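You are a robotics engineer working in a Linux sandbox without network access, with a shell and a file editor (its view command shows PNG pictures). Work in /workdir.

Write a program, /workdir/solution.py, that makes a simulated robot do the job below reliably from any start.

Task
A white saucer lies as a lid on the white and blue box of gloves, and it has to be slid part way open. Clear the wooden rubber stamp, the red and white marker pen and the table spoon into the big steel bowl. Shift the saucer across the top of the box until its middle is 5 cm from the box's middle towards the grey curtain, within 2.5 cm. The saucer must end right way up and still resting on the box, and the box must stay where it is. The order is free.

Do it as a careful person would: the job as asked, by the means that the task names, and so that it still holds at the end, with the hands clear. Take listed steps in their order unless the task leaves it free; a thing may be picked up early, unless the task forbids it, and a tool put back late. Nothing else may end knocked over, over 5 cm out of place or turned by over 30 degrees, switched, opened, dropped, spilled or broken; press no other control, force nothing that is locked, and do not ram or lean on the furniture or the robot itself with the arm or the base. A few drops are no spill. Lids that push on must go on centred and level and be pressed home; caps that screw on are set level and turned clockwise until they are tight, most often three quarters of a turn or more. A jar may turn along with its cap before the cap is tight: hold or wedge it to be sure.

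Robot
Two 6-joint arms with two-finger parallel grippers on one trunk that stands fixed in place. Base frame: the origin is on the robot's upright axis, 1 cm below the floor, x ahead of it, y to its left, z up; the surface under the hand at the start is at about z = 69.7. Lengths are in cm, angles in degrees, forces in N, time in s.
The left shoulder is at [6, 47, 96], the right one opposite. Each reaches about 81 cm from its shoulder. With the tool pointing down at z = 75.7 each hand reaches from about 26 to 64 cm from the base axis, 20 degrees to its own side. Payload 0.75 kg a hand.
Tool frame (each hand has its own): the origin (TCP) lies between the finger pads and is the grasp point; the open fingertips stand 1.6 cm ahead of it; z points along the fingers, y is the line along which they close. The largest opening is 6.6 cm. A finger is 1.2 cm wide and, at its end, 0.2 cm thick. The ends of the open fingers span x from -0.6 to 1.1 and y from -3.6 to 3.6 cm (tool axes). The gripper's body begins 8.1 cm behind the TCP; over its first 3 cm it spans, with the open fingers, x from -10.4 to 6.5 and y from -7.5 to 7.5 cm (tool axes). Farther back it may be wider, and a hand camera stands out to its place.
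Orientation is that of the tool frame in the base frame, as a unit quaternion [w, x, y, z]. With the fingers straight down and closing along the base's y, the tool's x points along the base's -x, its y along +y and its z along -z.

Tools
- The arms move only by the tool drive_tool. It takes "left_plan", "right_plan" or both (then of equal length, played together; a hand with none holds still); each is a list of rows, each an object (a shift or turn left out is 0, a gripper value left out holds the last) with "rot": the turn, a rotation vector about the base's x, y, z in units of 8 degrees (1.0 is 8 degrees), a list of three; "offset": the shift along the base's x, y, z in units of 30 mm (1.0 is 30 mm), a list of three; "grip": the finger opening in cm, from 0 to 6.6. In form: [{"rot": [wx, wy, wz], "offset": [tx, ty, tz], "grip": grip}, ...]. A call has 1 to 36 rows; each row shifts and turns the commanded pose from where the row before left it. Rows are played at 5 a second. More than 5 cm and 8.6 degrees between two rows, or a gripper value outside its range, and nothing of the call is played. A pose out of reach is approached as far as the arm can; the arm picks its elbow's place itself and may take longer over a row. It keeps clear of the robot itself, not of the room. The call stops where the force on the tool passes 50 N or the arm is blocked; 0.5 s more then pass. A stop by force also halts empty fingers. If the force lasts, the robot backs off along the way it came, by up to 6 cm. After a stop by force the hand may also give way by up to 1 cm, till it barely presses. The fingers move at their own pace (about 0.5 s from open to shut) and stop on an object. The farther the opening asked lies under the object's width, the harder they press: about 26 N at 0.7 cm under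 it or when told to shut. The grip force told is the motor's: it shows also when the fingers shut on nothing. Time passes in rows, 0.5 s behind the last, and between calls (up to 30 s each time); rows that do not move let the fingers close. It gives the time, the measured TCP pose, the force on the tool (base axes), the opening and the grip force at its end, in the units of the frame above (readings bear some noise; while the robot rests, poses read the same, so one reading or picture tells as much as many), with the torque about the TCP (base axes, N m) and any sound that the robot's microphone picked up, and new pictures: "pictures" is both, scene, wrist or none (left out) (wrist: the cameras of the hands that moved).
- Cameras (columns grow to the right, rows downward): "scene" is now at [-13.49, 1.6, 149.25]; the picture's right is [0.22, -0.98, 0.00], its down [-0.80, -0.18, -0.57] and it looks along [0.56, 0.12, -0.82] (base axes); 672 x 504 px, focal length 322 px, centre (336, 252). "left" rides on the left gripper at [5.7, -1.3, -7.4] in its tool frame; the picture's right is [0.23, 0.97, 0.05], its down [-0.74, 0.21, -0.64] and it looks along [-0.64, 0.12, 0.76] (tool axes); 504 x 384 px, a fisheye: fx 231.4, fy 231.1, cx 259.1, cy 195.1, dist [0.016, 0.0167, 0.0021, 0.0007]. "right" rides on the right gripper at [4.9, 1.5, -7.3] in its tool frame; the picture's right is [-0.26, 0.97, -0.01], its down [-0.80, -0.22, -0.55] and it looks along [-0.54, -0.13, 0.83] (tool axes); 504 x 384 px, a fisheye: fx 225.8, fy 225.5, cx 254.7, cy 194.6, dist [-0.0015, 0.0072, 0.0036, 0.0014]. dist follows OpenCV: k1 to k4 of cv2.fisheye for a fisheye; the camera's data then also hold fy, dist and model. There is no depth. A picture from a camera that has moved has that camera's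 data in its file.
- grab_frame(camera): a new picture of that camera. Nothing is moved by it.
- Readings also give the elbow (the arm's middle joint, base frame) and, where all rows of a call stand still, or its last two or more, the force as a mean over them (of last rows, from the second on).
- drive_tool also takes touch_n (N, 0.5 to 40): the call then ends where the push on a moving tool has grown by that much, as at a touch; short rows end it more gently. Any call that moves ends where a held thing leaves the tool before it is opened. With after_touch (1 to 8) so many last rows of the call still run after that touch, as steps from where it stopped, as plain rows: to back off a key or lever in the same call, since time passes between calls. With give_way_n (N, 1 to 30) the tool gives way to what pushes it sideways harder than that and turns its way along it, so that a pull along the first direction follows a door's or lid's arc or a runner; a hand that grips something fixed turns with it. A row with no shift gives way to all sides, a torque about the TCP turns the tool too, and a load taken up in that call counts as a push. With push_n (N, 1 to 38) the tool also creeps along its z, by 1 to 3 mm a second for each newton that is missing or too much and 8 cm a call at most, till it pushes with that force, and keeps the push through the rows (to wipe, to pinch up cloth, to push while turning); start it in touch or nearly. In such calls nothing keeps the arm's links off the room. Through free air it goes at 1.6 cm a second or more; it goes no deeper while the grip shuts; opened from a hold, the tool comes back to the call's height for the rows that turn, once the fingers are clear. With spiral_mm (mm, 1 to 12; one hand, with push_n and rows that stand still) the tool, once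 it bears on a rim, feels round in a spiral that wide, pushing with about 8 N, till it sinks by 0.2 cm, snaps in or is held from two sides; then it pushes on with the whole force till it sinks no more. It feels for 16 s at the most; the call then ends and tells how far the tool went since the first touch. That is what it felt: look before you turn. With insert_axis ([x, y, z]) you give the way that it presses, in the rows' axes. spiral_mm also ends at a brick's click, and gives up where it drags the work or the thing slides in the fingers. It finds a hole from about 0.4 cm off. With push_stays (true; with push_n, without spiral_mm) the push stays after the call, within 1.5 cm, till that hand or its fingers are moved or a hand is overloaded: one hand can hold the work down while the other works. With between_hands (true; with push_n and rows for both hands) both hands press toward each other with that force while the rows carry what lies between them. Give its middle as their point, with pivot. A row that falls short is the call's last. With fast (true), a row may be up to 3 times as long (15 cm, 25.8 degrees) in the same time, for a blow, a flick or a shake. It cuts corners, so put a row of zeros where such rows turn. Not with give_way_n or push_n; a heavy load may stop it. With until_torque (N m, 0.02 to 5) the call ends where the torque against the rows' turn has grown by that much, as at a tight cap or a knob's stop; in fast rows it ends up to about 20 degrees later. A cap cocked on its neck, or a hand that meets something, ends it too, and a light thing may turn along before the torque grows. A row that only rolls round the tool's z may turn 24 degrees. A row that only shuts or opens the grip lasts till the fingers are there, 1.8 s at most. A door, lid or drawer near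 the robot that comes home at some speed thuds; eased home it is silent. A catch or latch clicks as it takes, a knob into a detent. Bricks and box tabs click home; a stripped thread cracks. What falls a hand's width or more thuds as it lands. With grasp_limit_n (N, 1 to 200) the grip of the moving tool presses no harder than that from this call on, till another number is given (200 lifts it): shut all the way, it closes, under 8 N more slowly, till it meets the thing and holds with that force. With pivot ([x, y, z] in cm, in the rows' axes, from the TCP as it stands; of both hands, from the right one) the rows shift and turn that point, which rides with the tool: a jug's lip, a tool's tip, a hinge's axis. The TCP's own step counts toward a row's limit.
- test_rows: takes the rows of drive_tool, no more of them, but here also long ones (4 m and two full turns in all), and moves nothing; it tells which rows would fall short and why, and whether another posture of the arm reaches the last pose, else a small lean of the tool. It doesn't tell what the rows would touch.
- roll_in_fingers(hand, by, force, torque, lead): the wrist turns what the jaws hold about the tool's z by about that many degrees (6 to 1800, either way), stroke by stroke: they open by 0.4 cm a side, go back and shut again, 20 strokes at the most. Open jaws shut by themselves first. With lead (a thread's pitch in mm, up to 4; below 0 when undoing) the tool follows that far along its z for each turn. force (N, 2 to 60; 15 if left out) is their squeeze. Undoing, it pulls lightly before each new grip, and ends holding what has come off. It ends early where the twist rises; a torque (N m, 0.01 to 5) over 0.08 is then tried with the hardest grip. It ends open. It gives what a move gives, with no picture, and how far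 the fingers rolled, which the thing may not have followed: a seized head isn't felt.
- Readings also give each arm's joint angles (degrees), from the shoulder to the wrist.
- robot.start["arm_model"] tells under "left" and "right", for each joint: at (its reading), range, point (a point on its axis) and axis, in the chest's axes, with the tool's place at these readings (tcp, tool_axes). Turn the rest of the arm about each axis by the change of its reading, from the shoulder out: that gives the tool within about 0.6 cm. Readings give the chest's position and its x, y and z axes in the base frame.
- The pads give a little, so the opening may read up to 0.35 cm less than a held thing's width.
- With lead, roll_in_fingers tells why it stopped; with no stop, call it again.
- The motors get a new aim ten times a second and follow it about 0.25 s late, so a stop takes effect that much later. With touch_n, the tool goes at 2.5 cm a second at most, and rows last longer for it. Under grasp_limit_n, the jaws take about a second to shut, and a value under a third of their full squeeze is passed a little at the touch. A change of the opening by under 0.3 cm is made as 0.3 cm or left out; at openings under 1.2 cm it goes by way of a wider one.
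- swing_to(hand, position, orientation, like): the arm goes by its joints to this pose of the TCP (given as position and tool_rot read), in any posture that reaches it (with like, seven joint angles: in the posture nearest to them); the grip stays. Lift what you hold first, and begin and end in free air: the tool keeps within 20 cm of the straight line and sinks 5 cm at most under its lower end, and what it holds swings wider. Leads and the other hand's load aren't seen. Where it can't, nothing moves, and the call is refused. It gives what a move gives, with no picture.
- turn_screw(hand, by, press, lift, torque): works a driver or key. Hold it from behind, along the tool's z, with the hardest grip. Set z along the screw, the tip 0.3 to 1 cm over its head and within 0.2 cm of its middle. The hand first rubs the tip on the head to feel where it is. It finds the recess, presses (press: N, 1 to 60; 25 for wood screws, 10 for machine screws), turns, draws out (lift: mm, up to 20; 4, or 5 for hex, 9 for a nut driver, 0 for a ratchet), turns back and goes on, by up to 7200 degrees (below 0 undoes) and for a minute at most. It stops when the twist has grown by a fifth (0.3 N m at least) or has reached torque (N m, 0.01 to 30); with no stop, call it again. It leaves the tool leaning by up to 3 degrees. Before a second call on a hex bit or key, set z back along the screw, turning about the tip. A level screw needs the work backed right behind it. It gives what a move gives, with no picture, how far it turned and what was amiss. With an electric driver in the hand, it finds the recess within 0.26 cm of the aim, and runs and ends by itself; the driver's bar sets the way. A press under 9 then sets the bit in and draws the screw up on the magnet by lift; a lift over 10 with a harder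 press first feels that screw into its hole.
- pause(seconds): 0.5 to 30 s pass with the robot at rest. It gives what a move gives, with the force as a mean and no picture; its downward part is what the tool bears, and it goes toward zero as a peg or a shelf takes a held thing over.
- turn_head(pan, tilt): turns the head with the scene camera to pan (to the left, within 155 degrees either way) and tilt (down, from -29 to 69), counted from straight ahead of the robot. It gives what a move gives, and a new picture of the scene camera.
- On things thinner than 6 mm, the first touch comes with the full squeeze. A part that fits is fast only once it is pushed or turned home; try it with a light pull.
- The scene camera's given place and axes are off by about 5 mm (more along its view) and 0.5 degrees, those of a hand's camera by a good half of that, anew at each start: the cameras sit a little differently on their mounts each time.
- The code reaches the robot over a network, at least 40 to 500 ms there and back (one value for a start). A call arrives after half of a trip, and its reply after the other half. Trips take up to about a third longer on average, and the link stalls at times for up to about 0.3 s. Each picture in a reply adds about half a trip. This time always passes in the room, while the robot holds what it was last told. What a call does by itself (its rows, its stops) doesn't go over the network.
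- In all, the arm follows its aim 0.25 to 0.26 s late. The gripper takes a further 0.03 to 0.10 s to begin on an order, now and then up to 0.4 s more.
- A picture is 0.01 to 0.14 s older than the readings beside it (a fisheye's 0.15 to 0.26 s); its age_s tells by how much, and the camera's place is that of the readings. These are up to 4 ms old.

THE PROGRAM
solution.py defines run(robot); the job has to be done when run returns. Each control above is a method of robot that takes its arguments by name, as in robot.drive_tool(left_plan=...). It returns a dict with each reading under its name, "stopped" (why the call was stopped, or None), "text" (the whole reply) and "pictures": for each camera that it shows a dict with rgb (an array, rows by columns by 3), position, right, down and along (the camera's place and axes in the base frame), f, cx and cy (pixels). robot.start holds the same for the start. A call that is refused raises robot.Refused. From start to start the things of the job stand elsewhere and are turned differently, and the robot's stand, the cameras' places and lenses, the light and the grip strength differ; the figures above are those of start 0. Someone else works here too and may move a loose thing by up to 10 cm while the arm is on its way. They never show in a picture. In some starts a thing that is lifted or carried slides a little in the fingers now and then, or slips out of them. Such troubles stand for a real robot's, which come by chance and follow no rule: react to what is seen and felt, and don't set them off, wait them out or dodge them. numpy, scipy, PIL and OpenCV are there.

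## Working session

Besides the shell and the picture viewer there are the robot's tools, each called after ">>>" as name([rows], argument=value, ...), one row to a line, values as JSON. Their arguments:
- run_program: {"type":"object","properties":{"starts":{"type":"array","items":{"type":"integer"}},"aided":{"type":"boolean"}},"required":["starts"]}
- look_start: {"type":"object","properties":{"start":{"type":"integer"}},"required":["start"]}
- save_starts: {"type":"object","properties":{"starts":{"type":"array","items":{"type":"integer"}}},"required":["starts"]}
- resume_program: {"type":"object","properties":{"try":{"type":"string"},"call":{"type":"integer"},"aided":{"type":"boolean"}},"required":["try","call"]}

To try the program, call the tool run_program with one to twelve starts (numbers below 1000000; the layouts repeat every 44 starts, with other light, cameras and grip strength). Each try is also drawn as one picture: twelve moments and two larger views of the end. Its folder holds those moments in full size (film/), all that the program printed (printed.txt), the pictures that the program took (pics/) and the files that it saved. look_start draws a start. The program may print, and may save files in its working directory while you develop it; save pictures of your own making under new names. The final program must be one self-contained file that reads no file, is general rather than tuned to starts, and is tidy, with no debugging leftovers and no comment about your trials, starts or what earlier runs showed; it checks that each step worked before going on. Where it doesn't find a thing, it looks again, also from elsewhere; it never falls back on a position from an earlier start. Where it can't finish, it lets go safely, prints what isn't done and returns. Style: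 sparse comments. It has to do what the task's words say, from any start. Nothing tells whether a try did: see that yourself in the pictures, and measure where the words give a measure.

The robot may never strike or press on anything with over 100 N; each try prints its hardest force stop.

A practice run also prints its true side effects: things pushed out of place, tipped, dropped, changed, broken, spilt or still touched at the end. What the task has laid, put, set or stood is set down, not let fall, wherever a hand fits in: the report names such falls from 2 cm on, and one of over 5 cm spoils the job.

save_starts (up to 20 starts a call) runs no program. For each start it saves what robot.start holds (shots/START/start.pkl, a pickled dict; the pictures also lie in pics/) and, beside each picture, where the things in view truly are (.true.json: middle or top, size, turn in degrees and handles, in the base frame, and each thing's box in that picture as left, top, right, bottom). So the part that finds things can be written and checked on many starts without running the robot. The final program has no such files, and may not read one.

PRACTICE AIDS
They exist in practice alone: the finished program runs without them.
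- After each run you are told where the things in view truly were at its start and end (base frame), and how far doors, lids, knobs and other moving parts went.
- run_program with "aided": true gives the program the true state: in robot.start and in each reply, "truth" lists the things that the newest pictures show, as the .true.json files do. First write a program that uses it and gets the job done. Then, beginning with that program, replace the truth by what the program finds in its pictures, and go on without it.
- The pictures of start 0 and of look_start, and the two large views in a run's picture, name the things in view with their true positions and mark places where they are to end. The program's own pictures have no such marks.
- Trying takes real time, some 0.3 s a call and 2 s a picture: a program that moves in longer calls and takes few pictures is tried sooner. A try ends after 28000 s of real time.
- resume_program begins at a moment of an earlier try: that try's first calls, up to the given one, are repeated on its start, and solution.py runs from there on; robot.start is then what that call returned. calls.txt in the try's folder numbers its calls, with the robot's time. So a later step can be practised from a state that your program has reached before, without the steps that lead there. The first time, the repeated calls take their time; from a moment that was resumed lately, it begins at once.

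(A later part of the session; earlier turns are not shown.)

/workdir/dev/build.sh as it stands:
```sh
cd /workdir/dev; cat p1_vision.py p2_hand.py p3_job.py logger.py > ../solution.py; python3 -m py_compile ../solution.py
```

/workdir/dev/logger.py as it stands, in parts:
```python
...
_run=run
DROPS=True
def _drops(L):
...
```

>>> run_program(starts=[44,49,57,70], aided=true)

```text
start 44: the program ran to its end; ended at 612 s after 329 calls; force stops 0; side effects: none; picture: runs/031_start44/film.png
truly, at the start (base frame, cm): rubber stamp middle [37.7, -10.1, 80.3], turned 1.0 degrees; mixing bowl top [40.8, 14.9, 70.1], turned -9.0 degrees; marker pen middle [45.8, -9.3, 76.8], turned 91.0 degrees; spoon middle [29.5, -10.0, 76.8], turned -83.0 degrees; saucer middle [37.7, -9.3, 76.8], turned 1.0 degrees; box of nitrile gloves middle [37.7, -9.3, 72.8], turned 1.0 degrees; mixed cracker bag middle [46.3, -26.7, 87.7], turned -109.0 degrees; steel mixing bowl middle [40.8, 14.9, 75.6], turned -9.0 degrees; mixed cracker bag middle [50.4, -26.7, 88.2], turned -171.0 degrees; mixed cracker bag middle [44.6, -33.1, 85.5], turned -76.0 degrees; mixed cracker bag middle [52.9, -22.4, 85.6], turned -166.0 degrees; mixed cracker bag middle [45.6, -27.3, 82.2], turned -122.0 degrees; mixed cracker bag middle [50.3, -32.2, 87.8], turned -93.0 degrees; mixed cracker bag middle [47.3, -29.6, 83.0], turned -78.0 degrees; mixed cracker bag middle [50.3, -35.4, 88.6], turned 155.0 degrees; mixed cracker bag middle [50.9, -31.7, 85.8], turned 153.0 degrees
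truly, at the end (base frame, cm): rubber stamp middle [42.8, 14.1, 73.8], turned 69.0 degrees; mixing bowl top [41.0, 15.5, 70.1], turned -9.0 degrees; marker pen middle [39.7, 14.0, 72.2], turned -77.0 degrees; spoon middle [41.6, 16.2, 74.3], turned -129.0 degrees; saucer middle [43.0, -10.1, 76.8], turned 0.0 degrees; box of nitrile gloves middle [38.4, -10.0, 72.8], turned 0.0 degrees; mixed cracker bag middle [50.3, -35.4, 88.6], turned 155.0 degrees; mixed cracker bag middle [44.6, -33.1, 85.5], turned -76.0 degrees; mixed cracker bag middle [50.3, -32.2, 87.8], turned -93.0 degrees; mixed cracker bag middle [46.3, -26.7, 87.7], turned -109.0 degrees; mixed cracker bag middle [49.0, -38.8, 84.3], turned -40.0 degrees; mixed cracker bag middle [50.4, -26.7, 88.2], turned -171.0 degrees; mixed cracker bag middle [55.2, -39.8, 86.8], turned 61.0 degrees; mixed cracker bag middle [47.3, -29.6, 83.0], turned -78.0 degrees; mixed cracker bag middle [55.0, -34.2, 87.5], turned 4.0 degrees; mixed cracker bag middle [45.6, -27.3, 82.2], turned -122.0 degrees
truly, parts that move: sealer timer dial turns from -120 (shut) to 120 (open) degrees: -85.7 at the start, -85.7 to -85.7 on the way, -85.7 at the end; sealer arm turns from -22 (shut) to 0 (open) degrees: -22 at the start, -22 to -22 on the way, -22 at the end

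start 49: the program ran to its end; ended at 686 s after 337 calls; force stops 0; side effects: none; picture: runs/031_start49/film.png
truly, at the start (base frame, cm): rubber stamp middle [33.0, -10.3, 81.3], turned -2.0 degrees; mixing bowl top [43.2, 14.1, 70.9], turned 7.0 degrees; marker pen middle [41.3, -9.9, 77.8], turned 88.0 degrees; spoon middle [24.6, -9.1, 77.7], turned -87.0 degrees; saucer middle [33.0, -9.6, 77.8], turned -2.0 degrees; box of nitrile gloves middle [33.0, -9.6, 73.7], turned -2.0 degrees; mixed cracker bag middle [46.0, -28.7, 88.8], turned -112.0 degrees; mixed cracker bag middle [50.1, -28.9, 89.4], turned -173.0 degrees; mixed cracker bag middle [44.0, -35.2, 86.6], turned -78.0 degrees; mixed cracker bag middle [49.8, -34.6, 88.9], turned -96.0 degrees; mixed cracker bag middle [45.2, -29.3, 83.3], turned -125.0 degrees; mixed cracker bag middle [49.6, -37.7, 89.8], turned 151.0 degrees; mixed cracker bag middle [52.8, -24.6, 86.7], turned -169.0 degrees; mixed cracker bag middle [46.9, -31.7, 84.1], turned -80.0 degrees; steel mixing bowl middle [43.2, 14.1, 76.6], turned 7.0 degrees; mixed cracker bag middle [56.1, -28.6, 87.1], turned 16.0 degrees
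truly, at the end (base frame, cm): rubber stamp middle [45.8, 13.1, 74.7], turned 32.0 degrees; mixing bowl top [43.5, 14.4, 70.9], turned 8.0 degrees; marker pen middle [42.4, 14.1, 72.9], turned -122.0 degrees; spoon middle [41.8, 13.5, 75.5], turned -37.0 degrees; saucer middle [38.0, -10.2, 77.8], turned -2.0 degrees; box of nitrile gloves middle [33.1, -9.7, 73.7], turned -2.0 degrees; mixed cracker bag middle [49.6, -37.7, 89.8], turned 151.0 degrees; mixed cracker bag middle [44.0, -35.2, 86.6], turned -78.0 degrees; mixed cracker bag middle [49.8, -34.6, 88.9], turned -96.0 degrees; mixed cracker bag middle [46.0, -28.7, 88.8], turned -112.0 degrees; mixed cracker bag middle [48.2, -41.2, 85.4], turned -42.0 degrees; mixed cracker bag middle [50.1, -28.9, 89.4], turned -173.0 degrees; mixed cracker bag middle [46.9, -31.7, 84.1], turned -80.0 degrees; mixed cracker bag middle [54.5, -42.5, 88.1], turned 58.0 degrees; mixed cracker bag middle [54.4, -36.7, 88.7], turned 1.0 degrees; mixed cracker bag middle [45.2, -29.3, 83.3], turned -125.0 degrees
truly, parts that move: sealer arm turns from -22 (shut) to 0 (open) degrees: -22 at the start, -22 to -22 on the way, -22 at the end; sealer timer dial turns from -120 (shut) to 120 (open) degrees: -85.7 at the start, -85.7 to -85.7 on the way, -85.7 at the end

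start 57: the program ran to its end; ended at 807 s after 361 calls; force stops 0; side effects: none; picture: runs/031_start57/film.png
truly, at the start (base frame, cm): rubber stamp middle [39.1, -19.8, 80.1], turned -7.0 degrees; mixing bowl top [46.3, 5.9, 69.7], turned 5.0 degrees; marker pen middle [47.4, -19.9, 76.6], turned 83.0 degrees; spoon middle [30.3, -18.4, 76.4], turned 85.0 degrees; saucer middle [39.2, -18.9, 76.6], turned -7.0 degrees; box of nitrile gloves middle [39.2, -18.9, 72.5], turned -7.0 degrees; steel mixing bowl middle [46.3, 5.9, 75.4], turned 5.0 degrees; mixed cracker bag middle [45.7, -35.9, 87.6], turned -117.0 degrees; mixed cracker bag middle [49.8, -36.5, 88.1], turned -178.0 degrees; mixed cracker bag middle [43.2, -42.1, 85.4], turned -83.0 degrees; mixed cracker bag middle [49.1, -42.0, 87.8], turned -102.0 degrees; mixed cracker bag middle [44.9, -36.5, 82.0], turned -130.0 degrees; mixed cracker bag middle [52.9, -32.5, 85.5], turned -174.0 degrees; mixed cracker bag middle [48.6, -45.2, 88.5], turned 146.0 degrees; mixed cracker bag middle [46.3, -39.0, 82.9], turned -85.0 degrees; mixed cracker bag middle [49.7, -41.6, 85.7], turned 145.0 degrees
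truly, at the end (base frame, cm): rubber stamp middle [45.6, 8.2, 73.5], turned -36.0 degrees; mixing bowl top [44.8, 5.6, 69.7], turned 6.0 degrees; marker pen middle [45.7, 5.3, 71.4], turned 145.0 degrees; spoon middle [47.2, 6.8, 73.9], turned -154.0 degrees; saucer middle [43.2, -19.9, 76.6], turned -8.0 degrees; box of nitrile gloves middle [38.6, -18.9, 72.5], turned -7.0 degrees; mixed cracker bag middle [43.2, -42.1, 85.4], turned -83.0 degrees; mixed cracker bag middle [48.6, -45.2, 88.5], turned 146.0 degrees; mixed cracker bag middle [45.7, -35.9, 87.6], turned -117.0 degrees; mixed cracker bag middle [49.1, -42.0, 87.8], turned -102.0 degrees; mixed cracker bag middle [49.8, -36.5, 88.1], turned -178.0 degrees; mixed cracker bag middle [49.7, -41.6, 85.7], turned 145.0 degrees; mixed cracker bag middle [46.3, -39.0, 82.9], turned -85.0 degrees; mixed cracker bag middle [46.8, -48.5, 84.1], turned -47.0 degrees; mixed cracker bag middle [44.9, -36.5, 82.0], turned -130.0 degrees; mixed cracker bag middle [56.3, -40.2, 90.5], turned -3.0 degrees
truly, parts that move: sealer timer dial turns from -120 (shut) to 120 (open) degrees: -85.7 at the start, -85.7 to -85.7 on the way, -85.7 at the end; sealer arm turns from -22 (shut) to 0 (open) degrees: -22 at the start, -22 to -22 on the way, -22 at the end

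start 70: the program ran to its end; ended at 692 s after 364 calls; force stops 0; side effects: none; picture: runs/031_start70/film.png
truly, at the start (base frame, cm): rubber stamp middle [47.8, -6.9, 85.9], turned -6.0 degrees; mixing bowl top [47.9, 15.9, 74.7], turned -23.0 degrees; marker pen middle [56.6, -7.2, 82.1], turned 84.0 degrees; spoon middle [38.7, -4.6, 82.0], turned -96.0 degrees; saucer middle [47.8, -6.3, 82.1], turned -6.0 degrees; box of nitrile gloves middle [47.8, -6.3, 77.7], turned -6.0 degrees; mixed cracker bag middle [49.6, -30.2, 93.9], turned -115.0 degrees; mixed cracker bag middle [54.1, -30.8, 94.4], turned -177.0 degrees; mixed cracker bag middle [47.0, -37.0, 91.5], turned -83.0 degrees; mixed cracker bag middle [48.8, -30.9, 88.0], turned -129.0 degrees; mixed cracker bag middle [53.3, -36.7, 94.0], turned -101.0 degrees; mixed cracker bag middle [50.4, -33.6, 88.8], turned -85.0 degrees; mixed cracker bag middle [57.3, -26.5, 91.7], turned -173.0 degrees; mixed cracker bag middle [52.9, -40.2, 94.9], turned 147.0 degrees; mixed cracker bag middle [55.0, -27.1, 85.4], turned -148.0 degrees; mixed cracker bag middle [60.4, -31.1, 92.1], turned 12.0 degrees
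truly, at the end (base frame, cm): rubber stamp middle [49.6, 15.9, 76.3], turned 26.0 degrees; mixing bowl top [48.5, 15.8, 74.7], turned -24.0 degrees; marker pen middle [46.5, 16.1, 77.0], turned 96.0 degrees; spoon middle [49.3, 15.0, 79.4], turned -178.0 degrees; saucer middle [51.9, -6.5, 82.1], turned 11.0 degrees; box of nitrile gloves middle [48.2, -6.2, 77.7], turned -5.0 degrees; mixed cracker bag middle [47.0, -37.0, 91.5], turned -83.0 degrees; mixed cracker bag middle [52.9, -40.2, 94.9], turned 147.0 degrees; mixed cracker bag middle [49.6, -30.2, 93.9], turned -115.0 degrees; mixed cracker bag middle [53.3, -36.7, 94.0], turned -101.0 degrees; mixed cracker bag middle [51.1, -43.8, 90.2], turned -46.0 degrees; mixed cracker bag middle [50.4, -33.6, 88.8], turned -85.0 degrees; mixed cracker bag middle [54.0, -36.3, 91.9], turned 146.0 degrees; mixed cracker bag middle [54.1, -30.8, 94.4], turned -177.0 degrees; mixed cracker bag middle [48.8, -30.9, 88.0], turned -129.0 degrees; mixed cracker bag middle [48.1, -38.5, 84.8], turned -89.0 degrees
truly, parts that move: sealer timer dial turns from -120 (shut) to 120 (open) degrees: -85.7 at the start, -85.7 to -85.7 on the way, -85.7 at the end; sealer arm turns from -22 (shut) to 0 (open) degrees: -22 at the start, -22 to -22 on the way, -22 at the end
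```

```bash
cd /workdir/dev; sed -i 's/^DROPS=True/DROPS=False/' logger.py; sh build.sh; cat ev.py; python3 ev.py '031*'; grep -h PRINT ../runs/031*/notes.txt
```

```text
# compact event log: moves of things that are not in a hand, and key notes
import pickle,sys,glob,re,numpy as np
from tl import NM
def events(path,keep):
    L=pickle.load(open(path+'/log.pkl','rb'));n=0;last={};out=[];rd=L[0][2]
    for name,k,r in L:
        if name=='note':
            if r[0] in keep: out.append(f"{n} "+re.sub(r'\[ ','[',re.sub(' +',' ',' '.join(r)))[:keep[r[0]]])
            continue
        if name!='start': n+=1
        if 'left_position' in r: rd=r
        for t in r.get('truth',[]):
            if t['name'] in NM and 'centre' in t:
                nm=NM[t['name']];v=np.r_[t['centre'],t['tilt']/10*(nm!='marker')]
                held=nm in('stamp','marker','spoon') and any(rd[s+'_finger_force']>5 and rd[s+'_opening']>.1 and np.linalg.norm(v[:3]-rd[s+'_position'])<6.5 for s in('left','right'))
                if nm in last and np.abs(v-last[nm]).max()>(0.25 if nm=="box" else 0.6):
                    if not held and not (nm=='saucer' and any('way' in o for o in out) and t['tilt']<2): out.append(f"{n} *{nm} {np.round(v[:3]-last[nm][:3],1).tolist()} t{t['tilt']}".replace(', ',','))
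                    last[nm]=v
                if held or nm not in last: last[nm]=v
                if name=='start' and nm=='box': out.append(f"TRUE {t['size'][0]/20.5:.2f} {t['foot_top_z'][0]}")
    print('==',path.split('/')[-1],' | '.join(out))
K={'PRINT':80,'STOP':100,'SOUND':90,'way':30,'plan':13}
for a in sys.argv[1:]:
    for p in sorted(glob.glob('/workdir/runs/'+a),key=lambda p:int(p.split('start')[-1])): events(p,K)
== 031_start44 TRUE 1.00 69.7 | 22 plan stamp l  | 32 PRINT DROP | 33 *stamp [-0.1,0.2,-4.6] t0 | 34 PRINT stamp: it is not in the fingers | 38 plan stamp l  | 68 *bowl [0.6,0.3,0.0] t0 | 69 *stamp [-1.4,-0.7,-1.0] t0 | 74 plan marker l | 89 *box [0.2,-0.3,0.0] t0 | 92 PRINT DROP | 93 *marker [0.0,0.0,-4.5] t0 | 94 PRINT marker: it is not in the fingers | 98 plan marker l | 116 *marker [0.7,0.3,-0.1] t54 | 116 STOP stopped in row 6 (left hand): the held thing left the tool; the commanded pose is now the measu | 116 PRINT marker: it is not in the fingers | 120 plan marker l | 135 *box [0.3,-0.2,0.0] t0 | 136 *spoon [0.6,-0.3,-0.1] t1 | 136 *saucer [0.7,-0.8,-0.1] t0 | 158 *marker [1.2,0.5,-1.8] t71 | 163 plan spoon l  | 184 PRINT DROP | 185 *spoon [0.2,0.3,-4.7] t14 | 186 PRINT still held 0.00 | 225 *stamp [0.0,-1.3,0.0] t0 | 232 plan spoon l  | 297 *spoon [2.3,-0.4,-0.9] t13 | 302 way [4.98 0.14] | 329 way [0.44 0.14] | 329 way [0.44 0.14] | 329 way [0.44 0.14] | 329 PRINT Done.
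== 031_start49 TRUE 1.02 70.5 | 24 plan stamp l  | 36 PRINT DROP | 37 *stamp [0.4,0.5,-4.3] t0 | 38 PRINT stamp: it is not in the fingers | 42 plan stamp l  | 81 plan marker l | 102 PRINT DROP | 103 *marker [0.0,0.0,-4.5] t0 | 104 PRINT marker: it is not in the fingers | 108 plan marker l | 129 STOP stopped in row 5 (left hand): the held thing left the tool; the commanded pose is now the measu | 129 PRINT marker: it is not in the fingers | 133 plan marker l | 174 *stamp [-0.1,0.7,-0.3] t0 | 175 *marker [0.9,-0.8,-1.6] t45 | 180 plan spoon l  | 198 PRINT DROP | 199 *spoon [0.3,0.4,-4.4] t14 | 200 PRINT still held 0.00 | 244 plan spoon l  | 308 way [4.8 -0.25] | 337 way [-0.19 0.29] | 337 way [-0.19 0.29] | 337 way [-0.19 0.29] | 337 PRINT Done.
== 031_start57 TRUE 1.02 69.3 | 25 plan stamp r  | 35 PRINT DROP | 36 *stamp [-0.1,0.1,-5.4] t0 | 37 PRINT stamp: it is not in the fingers | 41 plan stamp r  | 67 plan stamp l  | 107 plan marker r | 125 *box [-0.3,0.0,0.0] t0 | 126 PRINT DROP | 127 *marker [0.0,0.0,-4.8] t0 | 128 PRINT marker: it is not in the fingers | 134 plan marker r | 172 plan marker l | 202 *stamp [-0.6,-0.1,-0.2] t0 | 204 *bowl [-0.7,-0.1,0.0] t0 | 208 *bowl [-0.7,-0.2,0.0] t0 | 211 *stamp [0.6,0.5,0.0] t0 | 211 *marker [2.9,-0.2,-3.0] t52 | 216 plan spoon r  | 239 *box [-0.3,-0.1,0.0] t0 | 240 PRINT DROP | 241 *spoon [-0.1,0.0,-5.1] t1 | 242 PRINT still held 0.00 | 262 plan spoon l  | 330 *stamp [0.4,0.9,0.0] t0 | 330 *marker [0.4,1.5,-0.2] t54 | 330 *spoon [3.3,2.8,-1.9] t31 | 335 way [4.41 -0.64] | 361 way [0.15 0.3 ] | 361 way [0.15 0.3 ] | 361 way [0.15 0.3 ] | 361 PRINT Done.
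== 031_start70 TRUE 1.09 74.3 | 23 plan stamp r  | 34 PRINT DROP | 35 *stamp [0.0,1.6,-7.7] t87 | 36 PRINT stamp: it is not in the fingers | 42 plan stamp l  | 59 *saucer [0.3,-0.6,0.1] t4 | 81 *bowl [0.6,-0.1,0.0] t0 | 84 *stamp [-0.8,0.5,-2.2] t89 | 89 plan marker r | 107 *saucer [-0.5,0.6,-0.1] t0 | 111 *box [0.3,0.1,0.0] t0 | 112 PRINT DROP | 113 *marker [-0.1,0.0,-5.0] t0 | 114 PRINT marker: it is not in the fingers | 120 plan marker r | 131 *saucer [0.0,-0.2,0.7] t16 | 133 *saucer [0.2,-0.2,0.4] t24 | 138 *saucer [-0.7,0.2,-1.1] t0 | 155 plan marker l | 193 *marker [0.5,-0.3,-2.6] t63 | 198 plan spoon l  | 224 PRINT DROP | 225 *spoon [0.0,0.0,-4.5] t0 | 226 PRINT still held 0.00 | 270 plan spoon l  | 330 *spoon [0.7,0.0,-0.8] t9 | 335 way [5.92 -0.2 ] | 364 way [1.05 -0.2 ] | 364 way [1.05 -0.2 ] | 364 way [1.05 -0.2 ] | 364 PRINT Done.
32 PRINT DROP
34 PRINT stamp: it is not in the fingers
92 PRINT DROP
94 PRINT marker: it is not in the fingers
116 PRINT marker: it is not in the fingers
184 PRINT DROP
186 PRINT still held 0.00
329 PRINT Done.
36 PRINT DROP
38 PRINT stamp: it is not in the fingers
102 PRINT DROP
104 PRINT marker: it is not in the fingers
129 PRINT marker: it is not in the fingers
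198 PRINT DROP
200 PRINT still held 0.00
337 PRINT Done.
35 PRINT DROP
37 PRINT stamp: it is not in the fingers
126 PRINT DROP
128 PRINT marker: it is not in the fingers
240 PRINT DROP
242 PRINT still held 0.00
361 PRINT Done.
34 PRINT DROP
36 PRINT stamp: it is not in the fingers
112 PRINT DROP
114 PRINT marker: it is not in the fingers
224 PRINT DROP
226 PRINT still held 0.00
364 PRINT Done.
```

>>> run_program(starts=[109,66,21,22], aided=true)

```text
start 109: the program ran to its end; ended at 473 s after 241 calls; force stops 0; side effects: none; picture: runs/032_start109/film.png
truly, at the start (base frame, cm): rubber stamp middle [40.7, -11.5, 77.0], turned -45.0 degrees; mixing bowl top [64.5, 9.5, 67.1], turned -163.0 degrees; marker pen middle [46.8, -16.6, 73.6], turned 45.0 degrees; spoon middle [35.4, -5.3, 73.5], turned -137.0 degrees; saucer middle [41.3, -11.0, 73.6], turned -45.0 degrees; box of nitrile gloves middle [41.3, -11.0, 69.8], turned -45.0 degrees; mixed cracker bag middle [47.4, -44.1, 86.8], turned -41.0 degrees; mixed cracker bag middle [44.8, -37.5, 84.6], turned 144.0 degrees; mixed cracker bag middle [42.0, -34.7, 84.1], turned -155.0 degrees; mixed cracker bag middle [38.7, -43.3, 85.0], turned 109.0 degrees; mixed cracker bag middle [40.7, -41.1, 84.0], turned -137.0 degrees; mixed cracker bag middle [49.0, -41.3, 82.4], turned -28.0 degrees; mixed cracker bag middle [41.6, -41.3, 82.2], turned 107.0 degrees; mixed cracker bag middle [49.4, -36.4, 82.1], turned 147.0 degrees; mixed cracker bag middle [45.2, -47.9, 85.0], turned 105.0 degrees; mixed cracker bag middle [42.6, -45.7, 83.9], turned -42.0 degrees
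truly, at the end (base frame, cm): rubber stamp middle [64.7, 11.3, 70.7], turned -21.0 degrees; mixing bowl top [63.4, 11.0, 67.1], turned -156.0 degrees; marker pen middle [63.2, 13.3, 69.5], turned 3.0 degrees; spoon middle [63.8, 13.5, 71.2], turned -95.0 degrees; saucer middle [44.8, -14.6, 73.6], turned -46.0 degrees; box of nitrile gloves middle [41.3, -11.0, 69.8], turned -45.0 degrees; mixed cracker bag middle [38.7, -43.3, 85.0], turned 109.0 degrees; mixed cracker bag middle [40.7, -41.1, 84.0], turned -137.0 degrees; mixed cracker bag middle [38.9, -49.7, 83.3], turned 14.0 degrees; mixed cracker bag middle [47.4, -44.1, 86.8], turned -41.0 degrees; mixed cracker bag middle [42.6, -45.7, 83.9], turned -42.0 degrees; mixed cracker bag middle [36.5, -37.8, 82.0], turned -122.0 degrees; mixed cracker bag middle [35.4, -44.7, 80.8], turned -85.0 degrees; mixed cracker bag middle [42.0, -34.7, 84.1], turned -155.0 degrees; mixed cracker bag middle [41.6, -41.3, 82.2], turned 107.0 degrees; mixed cracker bag middle [45.2, -47.9, 85.0], turned 105.0 degrees
truly, parts that move: sealer timer dial turns from -120 (shut) to 120 (open) degrees: -85.7 at the start, -85.7 to -85.7 on the way, -85.7 at the end

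start 66: the program ran to its end; ended at 422 s after 206 calls; force stops 0; side effects: none; picture: runs/032_start66/film.png
truly, at the start (base frame, cm): rubber stamp middle [51.0, -78.9, 88.7], turned -51.0 degrees; marker pen middle [57.4, -85.2, 84.8], turned 39.0 degrees; spoon middle [46.8, -70.5, 84.7], turned 45.0 degrees; saucer middle [51.8, -78.3, 84.8], turned -51.0 degrees; box of nitrile gloves middle [51.8, -78.3, 80.4], turned -51.0 degrees
truly, at the end (base frame, cm): rubber stamp middle [79.5, -61.2, 79.8], turned -94.0 degrees; marker pen middle [74.3, -64.5, 79.4], turned 110.0 degrees; spoon middle [77.3, -61.9, 82.2], turned -149.0 degrees; saucer middle [54.9, -82.4, 84.8], turned -52.0 degrees; box of nitrile gloves middle [51.8, -78.3, 80.4], turned -51.0 degrees; mixed cracker bag middle [37.0, -100.1, 94.4], turned -128.0 degrees; mixed cracker bag middle [43.7, -97.1, 96.8], turned -160.0 degrees; mixed cracker bag middle [38.9, -106.6, 97.8], turned 103.0 degrees; mixed cracker bag middle [41.6, -104.4, 96.9], turned -145.0 degrees; mixed cracker bag middle [41.9, -100.1, 91.7], turned -129.0 degrees; mixed cracker bag middle [42.7, -97.0, 90.8], turned -174.0 degrees; mixed cracker bag middle [36.7, -102.0, 87.5], turned -134.0 degrees; mixed cracker bag middle [46.5, -100.7, 97.3], turned 137.0 degrees; mixed cracker bag middle [39.8, -99.0, 82.1], turned -148.0 degrees
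truly, parts that move: sealer timer dial turns from -120 (shut) to 120 (open) degrees: -85.7 at the start, -85.7 to -85.7 on the way, -85.7 at the end; sealer arm turns from -22 (shut) to 0 (open) degrees: -22 at the start, -22 to -22 on the way, -22 at the end

start 21: the program ran to its end; ended at 717 s after 340 calls; force stops 0; side effects: none; picture: runs/032_start21/film.png
truly, at the start (base frame, cm): rubber stamp middle [40.8, -11.5, 77.0], turned -45.0 degrees; mixing bowl top [64.5, 9.5, 67.1], turned -163.0 degrees; marker pen middle [46.8, -16.6, 73.6], turned 45.0 degrees; spoon middle [35.4, -5.3, 73.5], turned -137.0 degrees; saucer middle [41.3, -11.0, 73.6], turned -45.0 degrees; box of nitrile gloves middle [41.3, -11.0, 69.8], turned -45.0 degrees; mixed cracker bag middle [44.8, -37.5, 84.6], turned 144.0 degrees; mixed cracker bag middle [42.0, -34.7, 84.1], turned -155.0 degrees; mixed cracker bag middle [47.4, -44.1, 86.8], turned -41.0 degrees; mixed cracker bag middle [40.7, -41.1, 84.0], turned -137.0 degrees; mixed cracker bag middle [38.7, -43.3, 85.0], turned 109.0 degrees; mixed cracker bag middle [49.4, -36.4, 82.1], turned 147.0 degrees; mixed cracker bag middle [41.6, -41.3, 82.2], turned 107.0 degrees; mixed cracker bag middle [49.0, -41.3, 82.4], turned -28.0 degrees; mixed cracker bag middle [36.5, -37.8, 82.0], turned -122.0 degrees; mixed cracker bag middle [42.6, -45.7, 83.9], turned -42.0 degrees
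truly, at the end (base frame, cm): rubber stamp middle [66.4, 9.4, 70.7], turned 61.0 degrees; mixing bowl top [63.8, 11.0, 67.1], turned -164.0 degrees; marker pen middle [62.0, 11.8, 69.0], turned 39.0 degrees; spoon middle [65.3, 13.0, 71.2], turned -124.0 degrees; saucer middle [44.7, -14.3, 73.6], turned -44.0 degrees; box of nitrile gloves middle [41.2, -10.9, 69.8], turned -46.0 degrees; mixed cracker bag middle [38.7, -43.3, 85.0], turned 109.0 degrees; mixed cracker bag middle [40.7, -41.1, 84.0], turned -137.0 degrees; mixed cracker bag middle [38.9, -49.7, 83.3], turned 14.0 degrees; mixed cracker bag middle [47.4, -44.1, 86.8], turned -41.0 degrees; mixed cracker bag middle [42.6, -45.7, 83.9], turned -42.0 degrees; mixed cracker bag middle [36.5, -37.8, 82.0], turned -122.0 degrees; mixed cracker bag middle [35.4, -44.7, 80.8], turned -85.0 degrees; mixed cracker bag middle [42.0, -34.7, 84.1], turned -155.0 degrees; mixed cracker bag middle [41.6, -41.3, 82.2], turned 107.0 degrees; mixed cracker bag middle [45.2, -47.9, 85.0], turned 105.0 degrees
truly, parts that move: sealer timer dial turns from -120 (shut) to 120 (open) degrees: -85.7 at the start, -85.7 to -85.7 on the way, -85.7 at the end; sealer arm turns from -22 (shut) to 0 (open) degrees: -22 at the start, -22 to -22 on the way, -22 at the end

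start 22: the program ran to its end; ended at 395 s after 214 calls; force stops 0; side effects: none; picture: runs/032_start22/film.png
truly, at the start (base frame, cm): rubber stamp middle [51.1, -78.9, 88.7], turned -51.0 degrees; marker pen middle [57.4, -85.2, 84.8], turned 39.0 degrees; spoon middle [46.8, -70.5, 84.7], turned 45.0 degrees; saucer middle [51.8, -78.3, 84.8], turned -51.0 degrees; box of nitrile gloves middle [51.8, -78.3, 80.4], turned -51.0 degrees
truly, at the end (base frame, cm): rubber stamp middle [75.5, -62.4, 81.5], turned -120.0 degrees; spoon middle [74.1, -64.7, 82.3], turned 18.0 degrees; saucer middle [55.0, -82.9, 84.8], turned -49.0 degrees; box of nitrile gloves middle [51.9, -78.5, 80.4], turned -51.0 degrees; mixed cracker bag middle [37.0, -100.1, 94.4], turned -128.0 degrees; mixed cracker bag middle [43.7, -97.1, 96.8], turned -160.0 degrees; mixed cracker bag middle [38.9, -106.6, 97.8], turned 103.0 degrees; mixed cracker bag middle [41.9, -100.1, 91.7], turned -129.0 degrees; mixed cracker bag middle [42.7, -97.0, 90.8], turned -174.0 degrees; mixed cracker bag middle [36.7, -102.0, 87.5], turned -134.0 degrees; mixed cracker bag middle [46.5, -100.7, 97.3], turned 137.0 degrees; mixed cracker bag middle [39.8, -99.0, 82.1], turned -148.0 degrees
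truly, parts that move: sealer timer dial turns from -120 (shut) to 120 (open) degrees: -85.7 at the start, -85.7 to -85.7 on the way, -85.7 at the end; sealer arm turns from -22 (shut) to 0 (open) degrees: -22 at the start, -22 to -22 on the way, -22 at the end
```

```bash
cd /workdir/dev; python3 ev.py '032*'; cat p2_hand.py
```

```text
== 032_start21 TRUE 0.97 66.7 | 23 plan stamp l  | 50 *stamp [0.9,-4.9,-3.4] t0 | 50 *bowl [-0.3,1.2,0.0] t0 | 56 plan marker l | 56 PRINT marker: no hand has room to take it | 56 plan spoon l  | 79 *spoon [0.3,-0.3,0.1] t16 | 82 PRINT spoon: the fingers missed it | 86 plan spoon r  | 123 *spoon [0.1,0.0,-0.1] t3 | 128 plan spoon l  | 150 *spoon [0.3,-0.4,0.1] t17 | 153 PRINT spoon: the fingers missed it | 159 plan spoon l  | 226 *stamp [1.4,-0.2,0.0] t0 | 226 *spoon [6.0,-1.3,-3.5] t28 | 231 PRINT saucer: loose things on the box are in its way | 231 plan marker r | 269 plan marker l | 308 *marker [2.7,-0.7,-5.3] t119 | 313 way [3.06 -3. ] | 340 way [-0.07 0.01] | 340 way [-0.07 0.01] | 340 PRINT Done.
== 032_start22 TRUE 1.11 76.9 | 22 plan stamp r  | 58 *bowl [-0.6,0.6,0.0] t0 | 60 *stamp [3.4,-3.5,-2.9] t0 | 67 plan marker r | 81 *spoon [0.8,0.6,-0.2] t2 | 82 *spoon [11.4,9.5,-6.6] t14 | 105 *stamp [2.0,-0.3,0.0] t0 | 105 *marker [5.2,-0.7,-6.0] t85 | 105 *bowl [-1.0,-0.2,0.0] t0 | 122 plan spoon r  | 181 *stamp [-0.7,1.2,0.0] t0 | 181 *spoon [0.7,1.3,-3.5] t6 | 186 way [3.1 -4.14] | 214 way [-0.36 0.8 ] | 214 way [-0.36 0.8 ] | 214 way [-0.36 0.8 ] | 214 PRINT Done.
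== 032_start66 TRUE 1.11 76.9 | 22 plan stamp r  | 53 *bowl [-0.7,0.2,0.5] t6 | 56 *stamp [6.3,0.4,-5.2] t89 | 63 plan marker r | 100 *stamp [2.5,-0.7,1.4] t74 | 100 *marker [5.3,0.8,-5.7] t129 | 101 *stamp [0.1,0.2,-0.7] t77 | 108 plan spoon r  | 174 *spoon [3.8,-3.9,-5.5] t37 | 179 way [3.07 -3.83] | 206 way [-0.55 0.78] | 206 way [-0.55 0.78] | 206 way [-0.55 0.78] | 206 PRINT Done.
== 032_start109 TRUE 0.97 66.7 | 25 plan stamp l  | 58 *stamp [2.3,-1.2,-3.0] t4 | 63 plan marker l | 63 PRINT marker: no hand has room to take it | 63 plan spoon l  | 125 *stamp [2.9,-0.5,-0.1] t0 | 125 *spoon [4.4,-1.0,-4.6] t31 | 130 PRINT saucer: loose things on the box are in its way | 130 plan marker r | 168 plan marker l | 204 *marker [7.3,-0.2,-6.6] t77 | 204 *bowl [-0.4,0.9,0.3] t5 | 205 *stamp [-1.0,1.2,0.0] t0 | 205 *marker [-0.9,0.7,-0.2] t73 | 205 *spoon [-1.1,1.2,0.1] t31 | 205 *bowl [-0.7,0.6,-0.3] t0 | 209 way [3.51 -3.63] | 241 way [-0.09 0.11] | 241 way [-0.09 0.11] | 241 PRINT Done.


# ---------------------------------------------------------------- the hands
# A pose is (x, y, z, yaw, lean_x, lean_y): the point between the fingertips, the heading
# of a rod that the fingers would hold, and the way (in degrees) that the wrist leans.

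TIP = np.array([0.3, 0.0, 1.6])
WRIST = np.array([0.0, 0.0, -20.0])
UPPER_ARM, FOREARM = 30.58, 30.0
REACH, LIFT_END, SWING_END = 59.1, 70.2, 70.0
# Each joint trails its command by PLAY degrees either way, around a middle that lies SAG lower.
PLAY = np.array([0.12, 1.2, 0.45, 0.15, 0.3, 0.15])
SAG = np.array([0, 1.4, 0.35, 0, 0, 0])
LIFT = np.array([0, 1, 0, 0, 0, 0])
OPEN, EDGE_ON, SHUT = 6.6, 0.1, 0.05
DOWN = np.diag([-1.0, 1.0, -1.0])
UP = np.array([0, 0, 1.0, 0, 0, 0])
RESTS = np.array([[27, 42, 111, 0, 0, 0], [12, 82, 111, 80, 0, 0.0]])  # of the left hand: ahead and aside


class Trouble(Exception):
    """A step did not work out."""


class NoWay(Trouble):
    """A step cannot work as things stand."""


def tool_axes(poses):
    poses = np.asarray(poses, float)
    zero = 0 * poses[..., 3]
    lean = Rotation.from_rotvec(np.stack([-poses[..., 5], poses[..., 4], zero], -1), degrees=True)
    yaw = Rotation.from_rotvec(np.stack([zero, zero, poses[..., 3]], -1), degrees=True)
    return (lean * yaw).as_matrix() @ DOWN


def placed(poses, points):
    """Points of the tool frame in the base frame."""
    return poses[..., None, :3] + (np.atleast_2d(points) - TIP) @ np.swapaxes(tool_axes(poses), -1, -2)


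def backed(poses, distance):
    return np.concatenate([poses[..., :3] - distance * tool_axes(poses)[..., 2], poses[..., 3:]], -1)


def finger(opening, side):
    """Points on the edges of one wedge-shaped finger, in the tool frame."""
    points = [(x, y, 1.6 - up) for up in (0, 0.8, 1.6, 2.6, 4.0, 5.8)
              for x in (0.9 + 0.28 * up, 0.3, -0.3 - 0.26 * up) for y in (0.08 * up, 0.2 + 0.39 * up)]
    points += [(x, y, z) for x, z in ((3.2, -4.6), (3.2, -6), (-2.2, -6.5)) for y in (0.5, 2.5)]
    return (points + np.multiply.outer(opening, [[0, 0.5, 0]])) * [1, side, 1]


def skin(centres, radii):
    return (centres[:, None] + np.multiply.outer(radii, np.r_[np.eye(3), -np.eye(3)])).reshape(-1, 3)


def euler(order, angles):
    return Rotation.from_euler(order, angles, degrees=True)


class Hand:
    def __init__(self, job, side):
        self.job, self.side = job, side
        start = job.reply
        self.shoulder = np.array(start['chest position']) + start['arm_model'][side]['point'][1]
        self.outward = np.sign(self.shoulder[1])
        self.rest = None
        self.lead = np.zeros(6)
        self.held_width = None
        self.load = None  # the held thing as balls (x, y, z, radius) in the tool frame
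        self.load_up = None  # the vertical in the tool frame as it was taken
        self.mount_errors = []

    def reading(self, name):
        return self.job.reply[f'{self.side}_{name}']

    @property
    def opening(self):
        return self.reading('opening')

    @property
    def push(self):
        return self.reading('contact_force')[2]

    @property
    def axes(self):
        return Rotation.from_quat(np.roll(self.reading('tool_rot'), -1)).as_matrix()

    @property
    def tip(self):
        return self.reading('position') + self.axes @ TIP

    @property
    def pose(self):
        up = -self.axes[:, 2]
        lean = np.degrees(np.arccos(min(up[2], 1))) * up[:2] / (norm(up[:2]) + 1e-9)
        level = DOWN @ tool_axes(np.r_[0, 0, 0, 0, lean]).T @ self.axes
        return self.unwound(np.r_[self.tip, bearing(-level[:, 0]), lean])

    @property
    def at_rest(self):
        return norm(self.pose - self.rest) < 8

    @property
    def load_is_tall(self):
        return np.ptp(self.load[:, :3] @ self.load_up) > 4 and np.ptp(self.load[:, :3], axis=0).max() < 9

    def roll(self, poses):
        return wrap(poses[..., 3] - bearing((poses[..., :2] - self.shoulder[:2]).T))

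    def unwound(self, poses):
        """The same poses with the yaw in the range that the wrist can turn through."""
        poses = np.array(poses, float)
        poses[..., 3] = bearing((poses[..., :2] - self.shoulder[:2]).T) + self.roll(poses)
        return poses

    def arm(self, poses):
        """The wrist's distance from the shoulder, and the arm's swing, lift and bend."""
        out = placed(poses, WRIST)[..., 0, :] - self.shoulder
        bend = np.arccos(np.clip((norm(out) ** 2 - UPPER_ARM ** 2 - FOREARM ** 2) / (2 * UPPER_ARM * FOREARM), -1, 1))
        lift = np.arccos(out[..., 2] / norm(out)) - np.arctan2(np.sin(bend), UPPER_ARM / FOREARM + np.cos(bend))
        return norm(out), bearing(out.T), np.degrees(lift), np.degrees(bend)

    def overreach(self, poses):
        """By about how many cm the wrist is too far out for the arm, and too far across for the trunk."""
        stretch, swing, lift, _ = self.arm(poses)
        return np.maximum(stretch - REACH, (lift - LIFT_END) / 3), -self.outward * swing - SWING_END

    def shortfall(self, poses):
        """By how many cm the poses lie lower than the shoulder lets the hand go."""
        out = placed(poses, WRIST)[..., 0, :] - self.shoulder
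        up, forward = UPPER_ARM * heading(LIFT_END - 0.3)
        return (up - np.sqrt((FOREARM ** 2 - (norm(out[..., :2]) - forward) ** 2).clip(0)) - out[..., 2]).clip(0)

    def within_reach(self, poses, margin=0):
        """The same poses, leaning as far as the arm's limits demand."""
        poses = np.array(poses, float)
        home = self.shoulder[:2] - poses[..., :2]
        home /= norm(home)[..., None]
        for _ in range(12):
            out, across = np.clip(np.add(self.overreach(poses), margin), 0, 2)[..., None]
            poses[..., 4:] += 2 * (home * out + [1, 0] * across)
        return poses

    def joints(self, poses):
        _, swing, lift, bend = self.arm(poses)
        wrist = euler('ZY', np.stack([swing, lift + bend], -1)).inv() * Rotation.from_matrix(tool_axes(poses))
        return np.concatenate([np.stack([swing, lift, bend], -1), wrist.as_euler('ZYZ', degrees=True)], -1)

    def links(self, joints):
        """The elbow, the wrist and the tool's turn for rows of joint angles."""
        forearm = euler('ZY', np.c_[joints[:, 0], joints[:, 1] + joints[:, 2]])
        elbow = self.shoulder + euler('ZY', joints[:, :2]).apply([0, 0, UPPER_ARM])
        return elbow, elbow + forearm.apply([0, 0, FOREARM]), forearm * euler('ZYZ', joints[:, 3:])

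    def path(self, goals, pace):
        poses = [self.pose]
        for goal in self.unwound(goals):
            change = goal - poses[-1]
            steps = max(1, norm(change[:3]) / pace, (abs(change[3]) + norm(change[4:])) / 6)
            poses += list(np.linspace(poses[-1], goal, int(np.ceil(steps)) + 1)[1:])
        return np.r_[poses[:1], self.within_reach(poses[1:])]

    def rows(self, aims):
        while True:
            _, wrist, turn = self.links(aims - SAG)
            shifts = np.diff(wrist - turn.apply(WRIST), axis=0)
            turns = (turn[1:] * turn[:-1].inv()).as_rotvec(degrees=True)
            wide = np.flatnonzero((norm(shifts) > 4.5) | (norm(turns) > 8))
            if not len(wide):
                return [{'offset': (s / 3).tolist(), 'rot': (t / 8).tolist()} for s, t in zip(shifts, turns)]
            aims = np.insert(aims, wide + 1, (aims[wide] + aims[wide + 1]) / 2, 0)

    def aims(self, goals, pace):
        """Joint commands for a path, which take up each joint's play as it reverses."""
        joints = self.joints(self.path(goals, pace))
        aims = [joints[0] + self.lead]
        for here, there in zip(joints, joints[1:]):
            last, self.lead = self.lead, np.clip(self.lead + 8 / pace * (there - here), -PLAY, PLAY)
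            if np.abs(self.lead - last).max() > 1.5:
                aims.append(here + self.lead)
            aims.append(there + self.lead)
        return np.array(aims)

    def drive(self, rows):
        for first in range(0, len(rows), 36):
            self.job.reply = self.job.robot.drive_tool(**{f'{self.side}_plan': rows[first:first + 36]})
            stopped = self.job.reply['stopped']
            if stopped:
                self.lead = np.zeros(6)
            self.check_hold(stopped)
            if stopped:
                raise Trouble('the arm was stopped')

    def follow(self, *goals, pace=2.5):
        aims = self.aims(goals, pace)
        self.drive(self.rows(aims))
        note('moved', self.pose - self.unwound(goals[-1]))
        if norm(self.tip - goals[-1][:3]) > 4 or (self.tip[2] - goals[-1][2] > 0.8 and self.push > 18):
            self.lead = np.zeros(6)
            self.drive(self.rows(np.r_[aims[-1:], self.joints(self.pose[None])]))
            raise Trouble('something is in the way')

    def make_way(self, pan):
        """Go to rest out of the head camera's line of sight."""
        ahead, aside = RESTS * [1, self.outward, 1, self.outward, 1, 1]
        self.rest = aside if self.outward * pan > 25 else ahead
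        if not self.at_rest:
            self.follow(self.pose + UP * max(0, ahead[2] - self.pose[2]), ahead, self.rest)

    def nudge(self, shift, pace=2.5):
        self.follow(self.pose + np.r_[shift, 0, 0, 0], pace=pace)

    def settle(self, goal, within=0.15):
        for _ in range(4):
            self.follow(goal, pace=1.2)
            if norm((goal[:3] - self.tip) * [1, 1, 0.4]) < within:
                break

    def lower(self, end, yields=lambda: False):
        """Step down towards the end, easing off if something yields or comes to bear the hand; tell if it bore."""
        aims, pushes, stalls = self.aims([end], 0.35), [max(self.push, 5)], 0
        for step in range(1, len(aims)):
            height = self.tip[2]
            self.drive(self.rows(aims[step - 1:step + 1]))
            stalls = stalls + 1 if height - self.tip[2] < 0.12 else 0
            note('step', height - self.tip[2], self.push)
            if stalls == 3 or stalls * (self.push - np.median(pushes)) > 6:
                break
            if yields():
                self.nudge(0.5 * UP[:3], pace=0.35)
                return False
            pushes.append(self.push)
        if stalls:
            slack = self.lead * LIFT
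            self.lead = self.lead - slack
            self.drive(self.rows(np.array([aims[step], aims[step - stalls] - slack])))
            note('eased', self.tip[2] - height, self.push)
        return stalls > 0

    def unweight(self):
        """Take up the shoulder's play until the hand just begins to rise."""
        height, slack = self.tip[2], PLAY * LIFT / 5
        while self.tip[2] < height + 0.04 and (self.lead + PLAY) @ LIFT > 0.1:
            aim = self.joints(self.pose[None])[0] + self.lead
            self.lead = self.lead - slack
            self.drive(self.rows(np.array([aim, aim - slack])))
            note('unweight', self.tip[2] - height, self.push)

    def grip(self, opening):
        self.drive([{'grip': float(np.clip(opening, 0, OPEN))}, {}])

    def check_hold(self, stopped=None):
        if not self.held_width or self.opening > 0.45 * self.held_width:
            return
        if stopped or self.held_width > 1:
            self.held_width = None
            raise Trouble('it is not in the fingers')
        if self.held_width > EDGE_ON:
            # A flat handle rolls onto its edge, either way, and the fingertips may then meet below it.
            self.held_width = EDGE_ON
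            rolled = [euler('X', angle).apply(self.load[:, :3] - TIP / 2) + TIP / 2 for angle in (-90, 90)]
            self.load = np.c_[np.concatenate(rolled), np.tile(self.load[:, 3], 2)]

    def view(self):
        picture = self.job.robot.grab_frame(camera=self.side)['pictures'][self.side]
        if self.opening > OPEN - 0.2 and len(self.mount_errors) < 5:
            self.check_mount(picture)
        error = np.median(self.mount_errors, axis=0) if self.mount_errors else np.zeros(3)
        view = View(picture, -self.axes @ error)
        for side in (-1, 1):
            view.hide(self.reading('position') + finger(self.opening - 0.2, side) @ self.axes.T)
        if self.held_width:
            view.hide(self.reading('position') + skin(self.load[:, :3], self.load[:, 3] + 0.3) @ self.axes.T)
        view.shown = cv2.erode(view.shown, np.ones((7, 7)))
        return view

    def check_mount(self, picture):
        """Measure how far the fingertips appear from where the camera's data put them."""
        into = DOWN @ self.axes.T
        local = dict(picture, position=into @ (picture['position'] - self.tip),
                     **{axis: into @ picture[axis] for axis in ('right', 'down', 'along')})
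        tips = best_of(View(local).scan('fingertips', np.zeros(2), 0.7, 0.03, [(z, 1, 0) for z in span(0.8, 0.08)]))
        if tips.score > 0.7:
            self.mount_errors.append(DOWN @ np.r_[tips.xy, tips.z])
```

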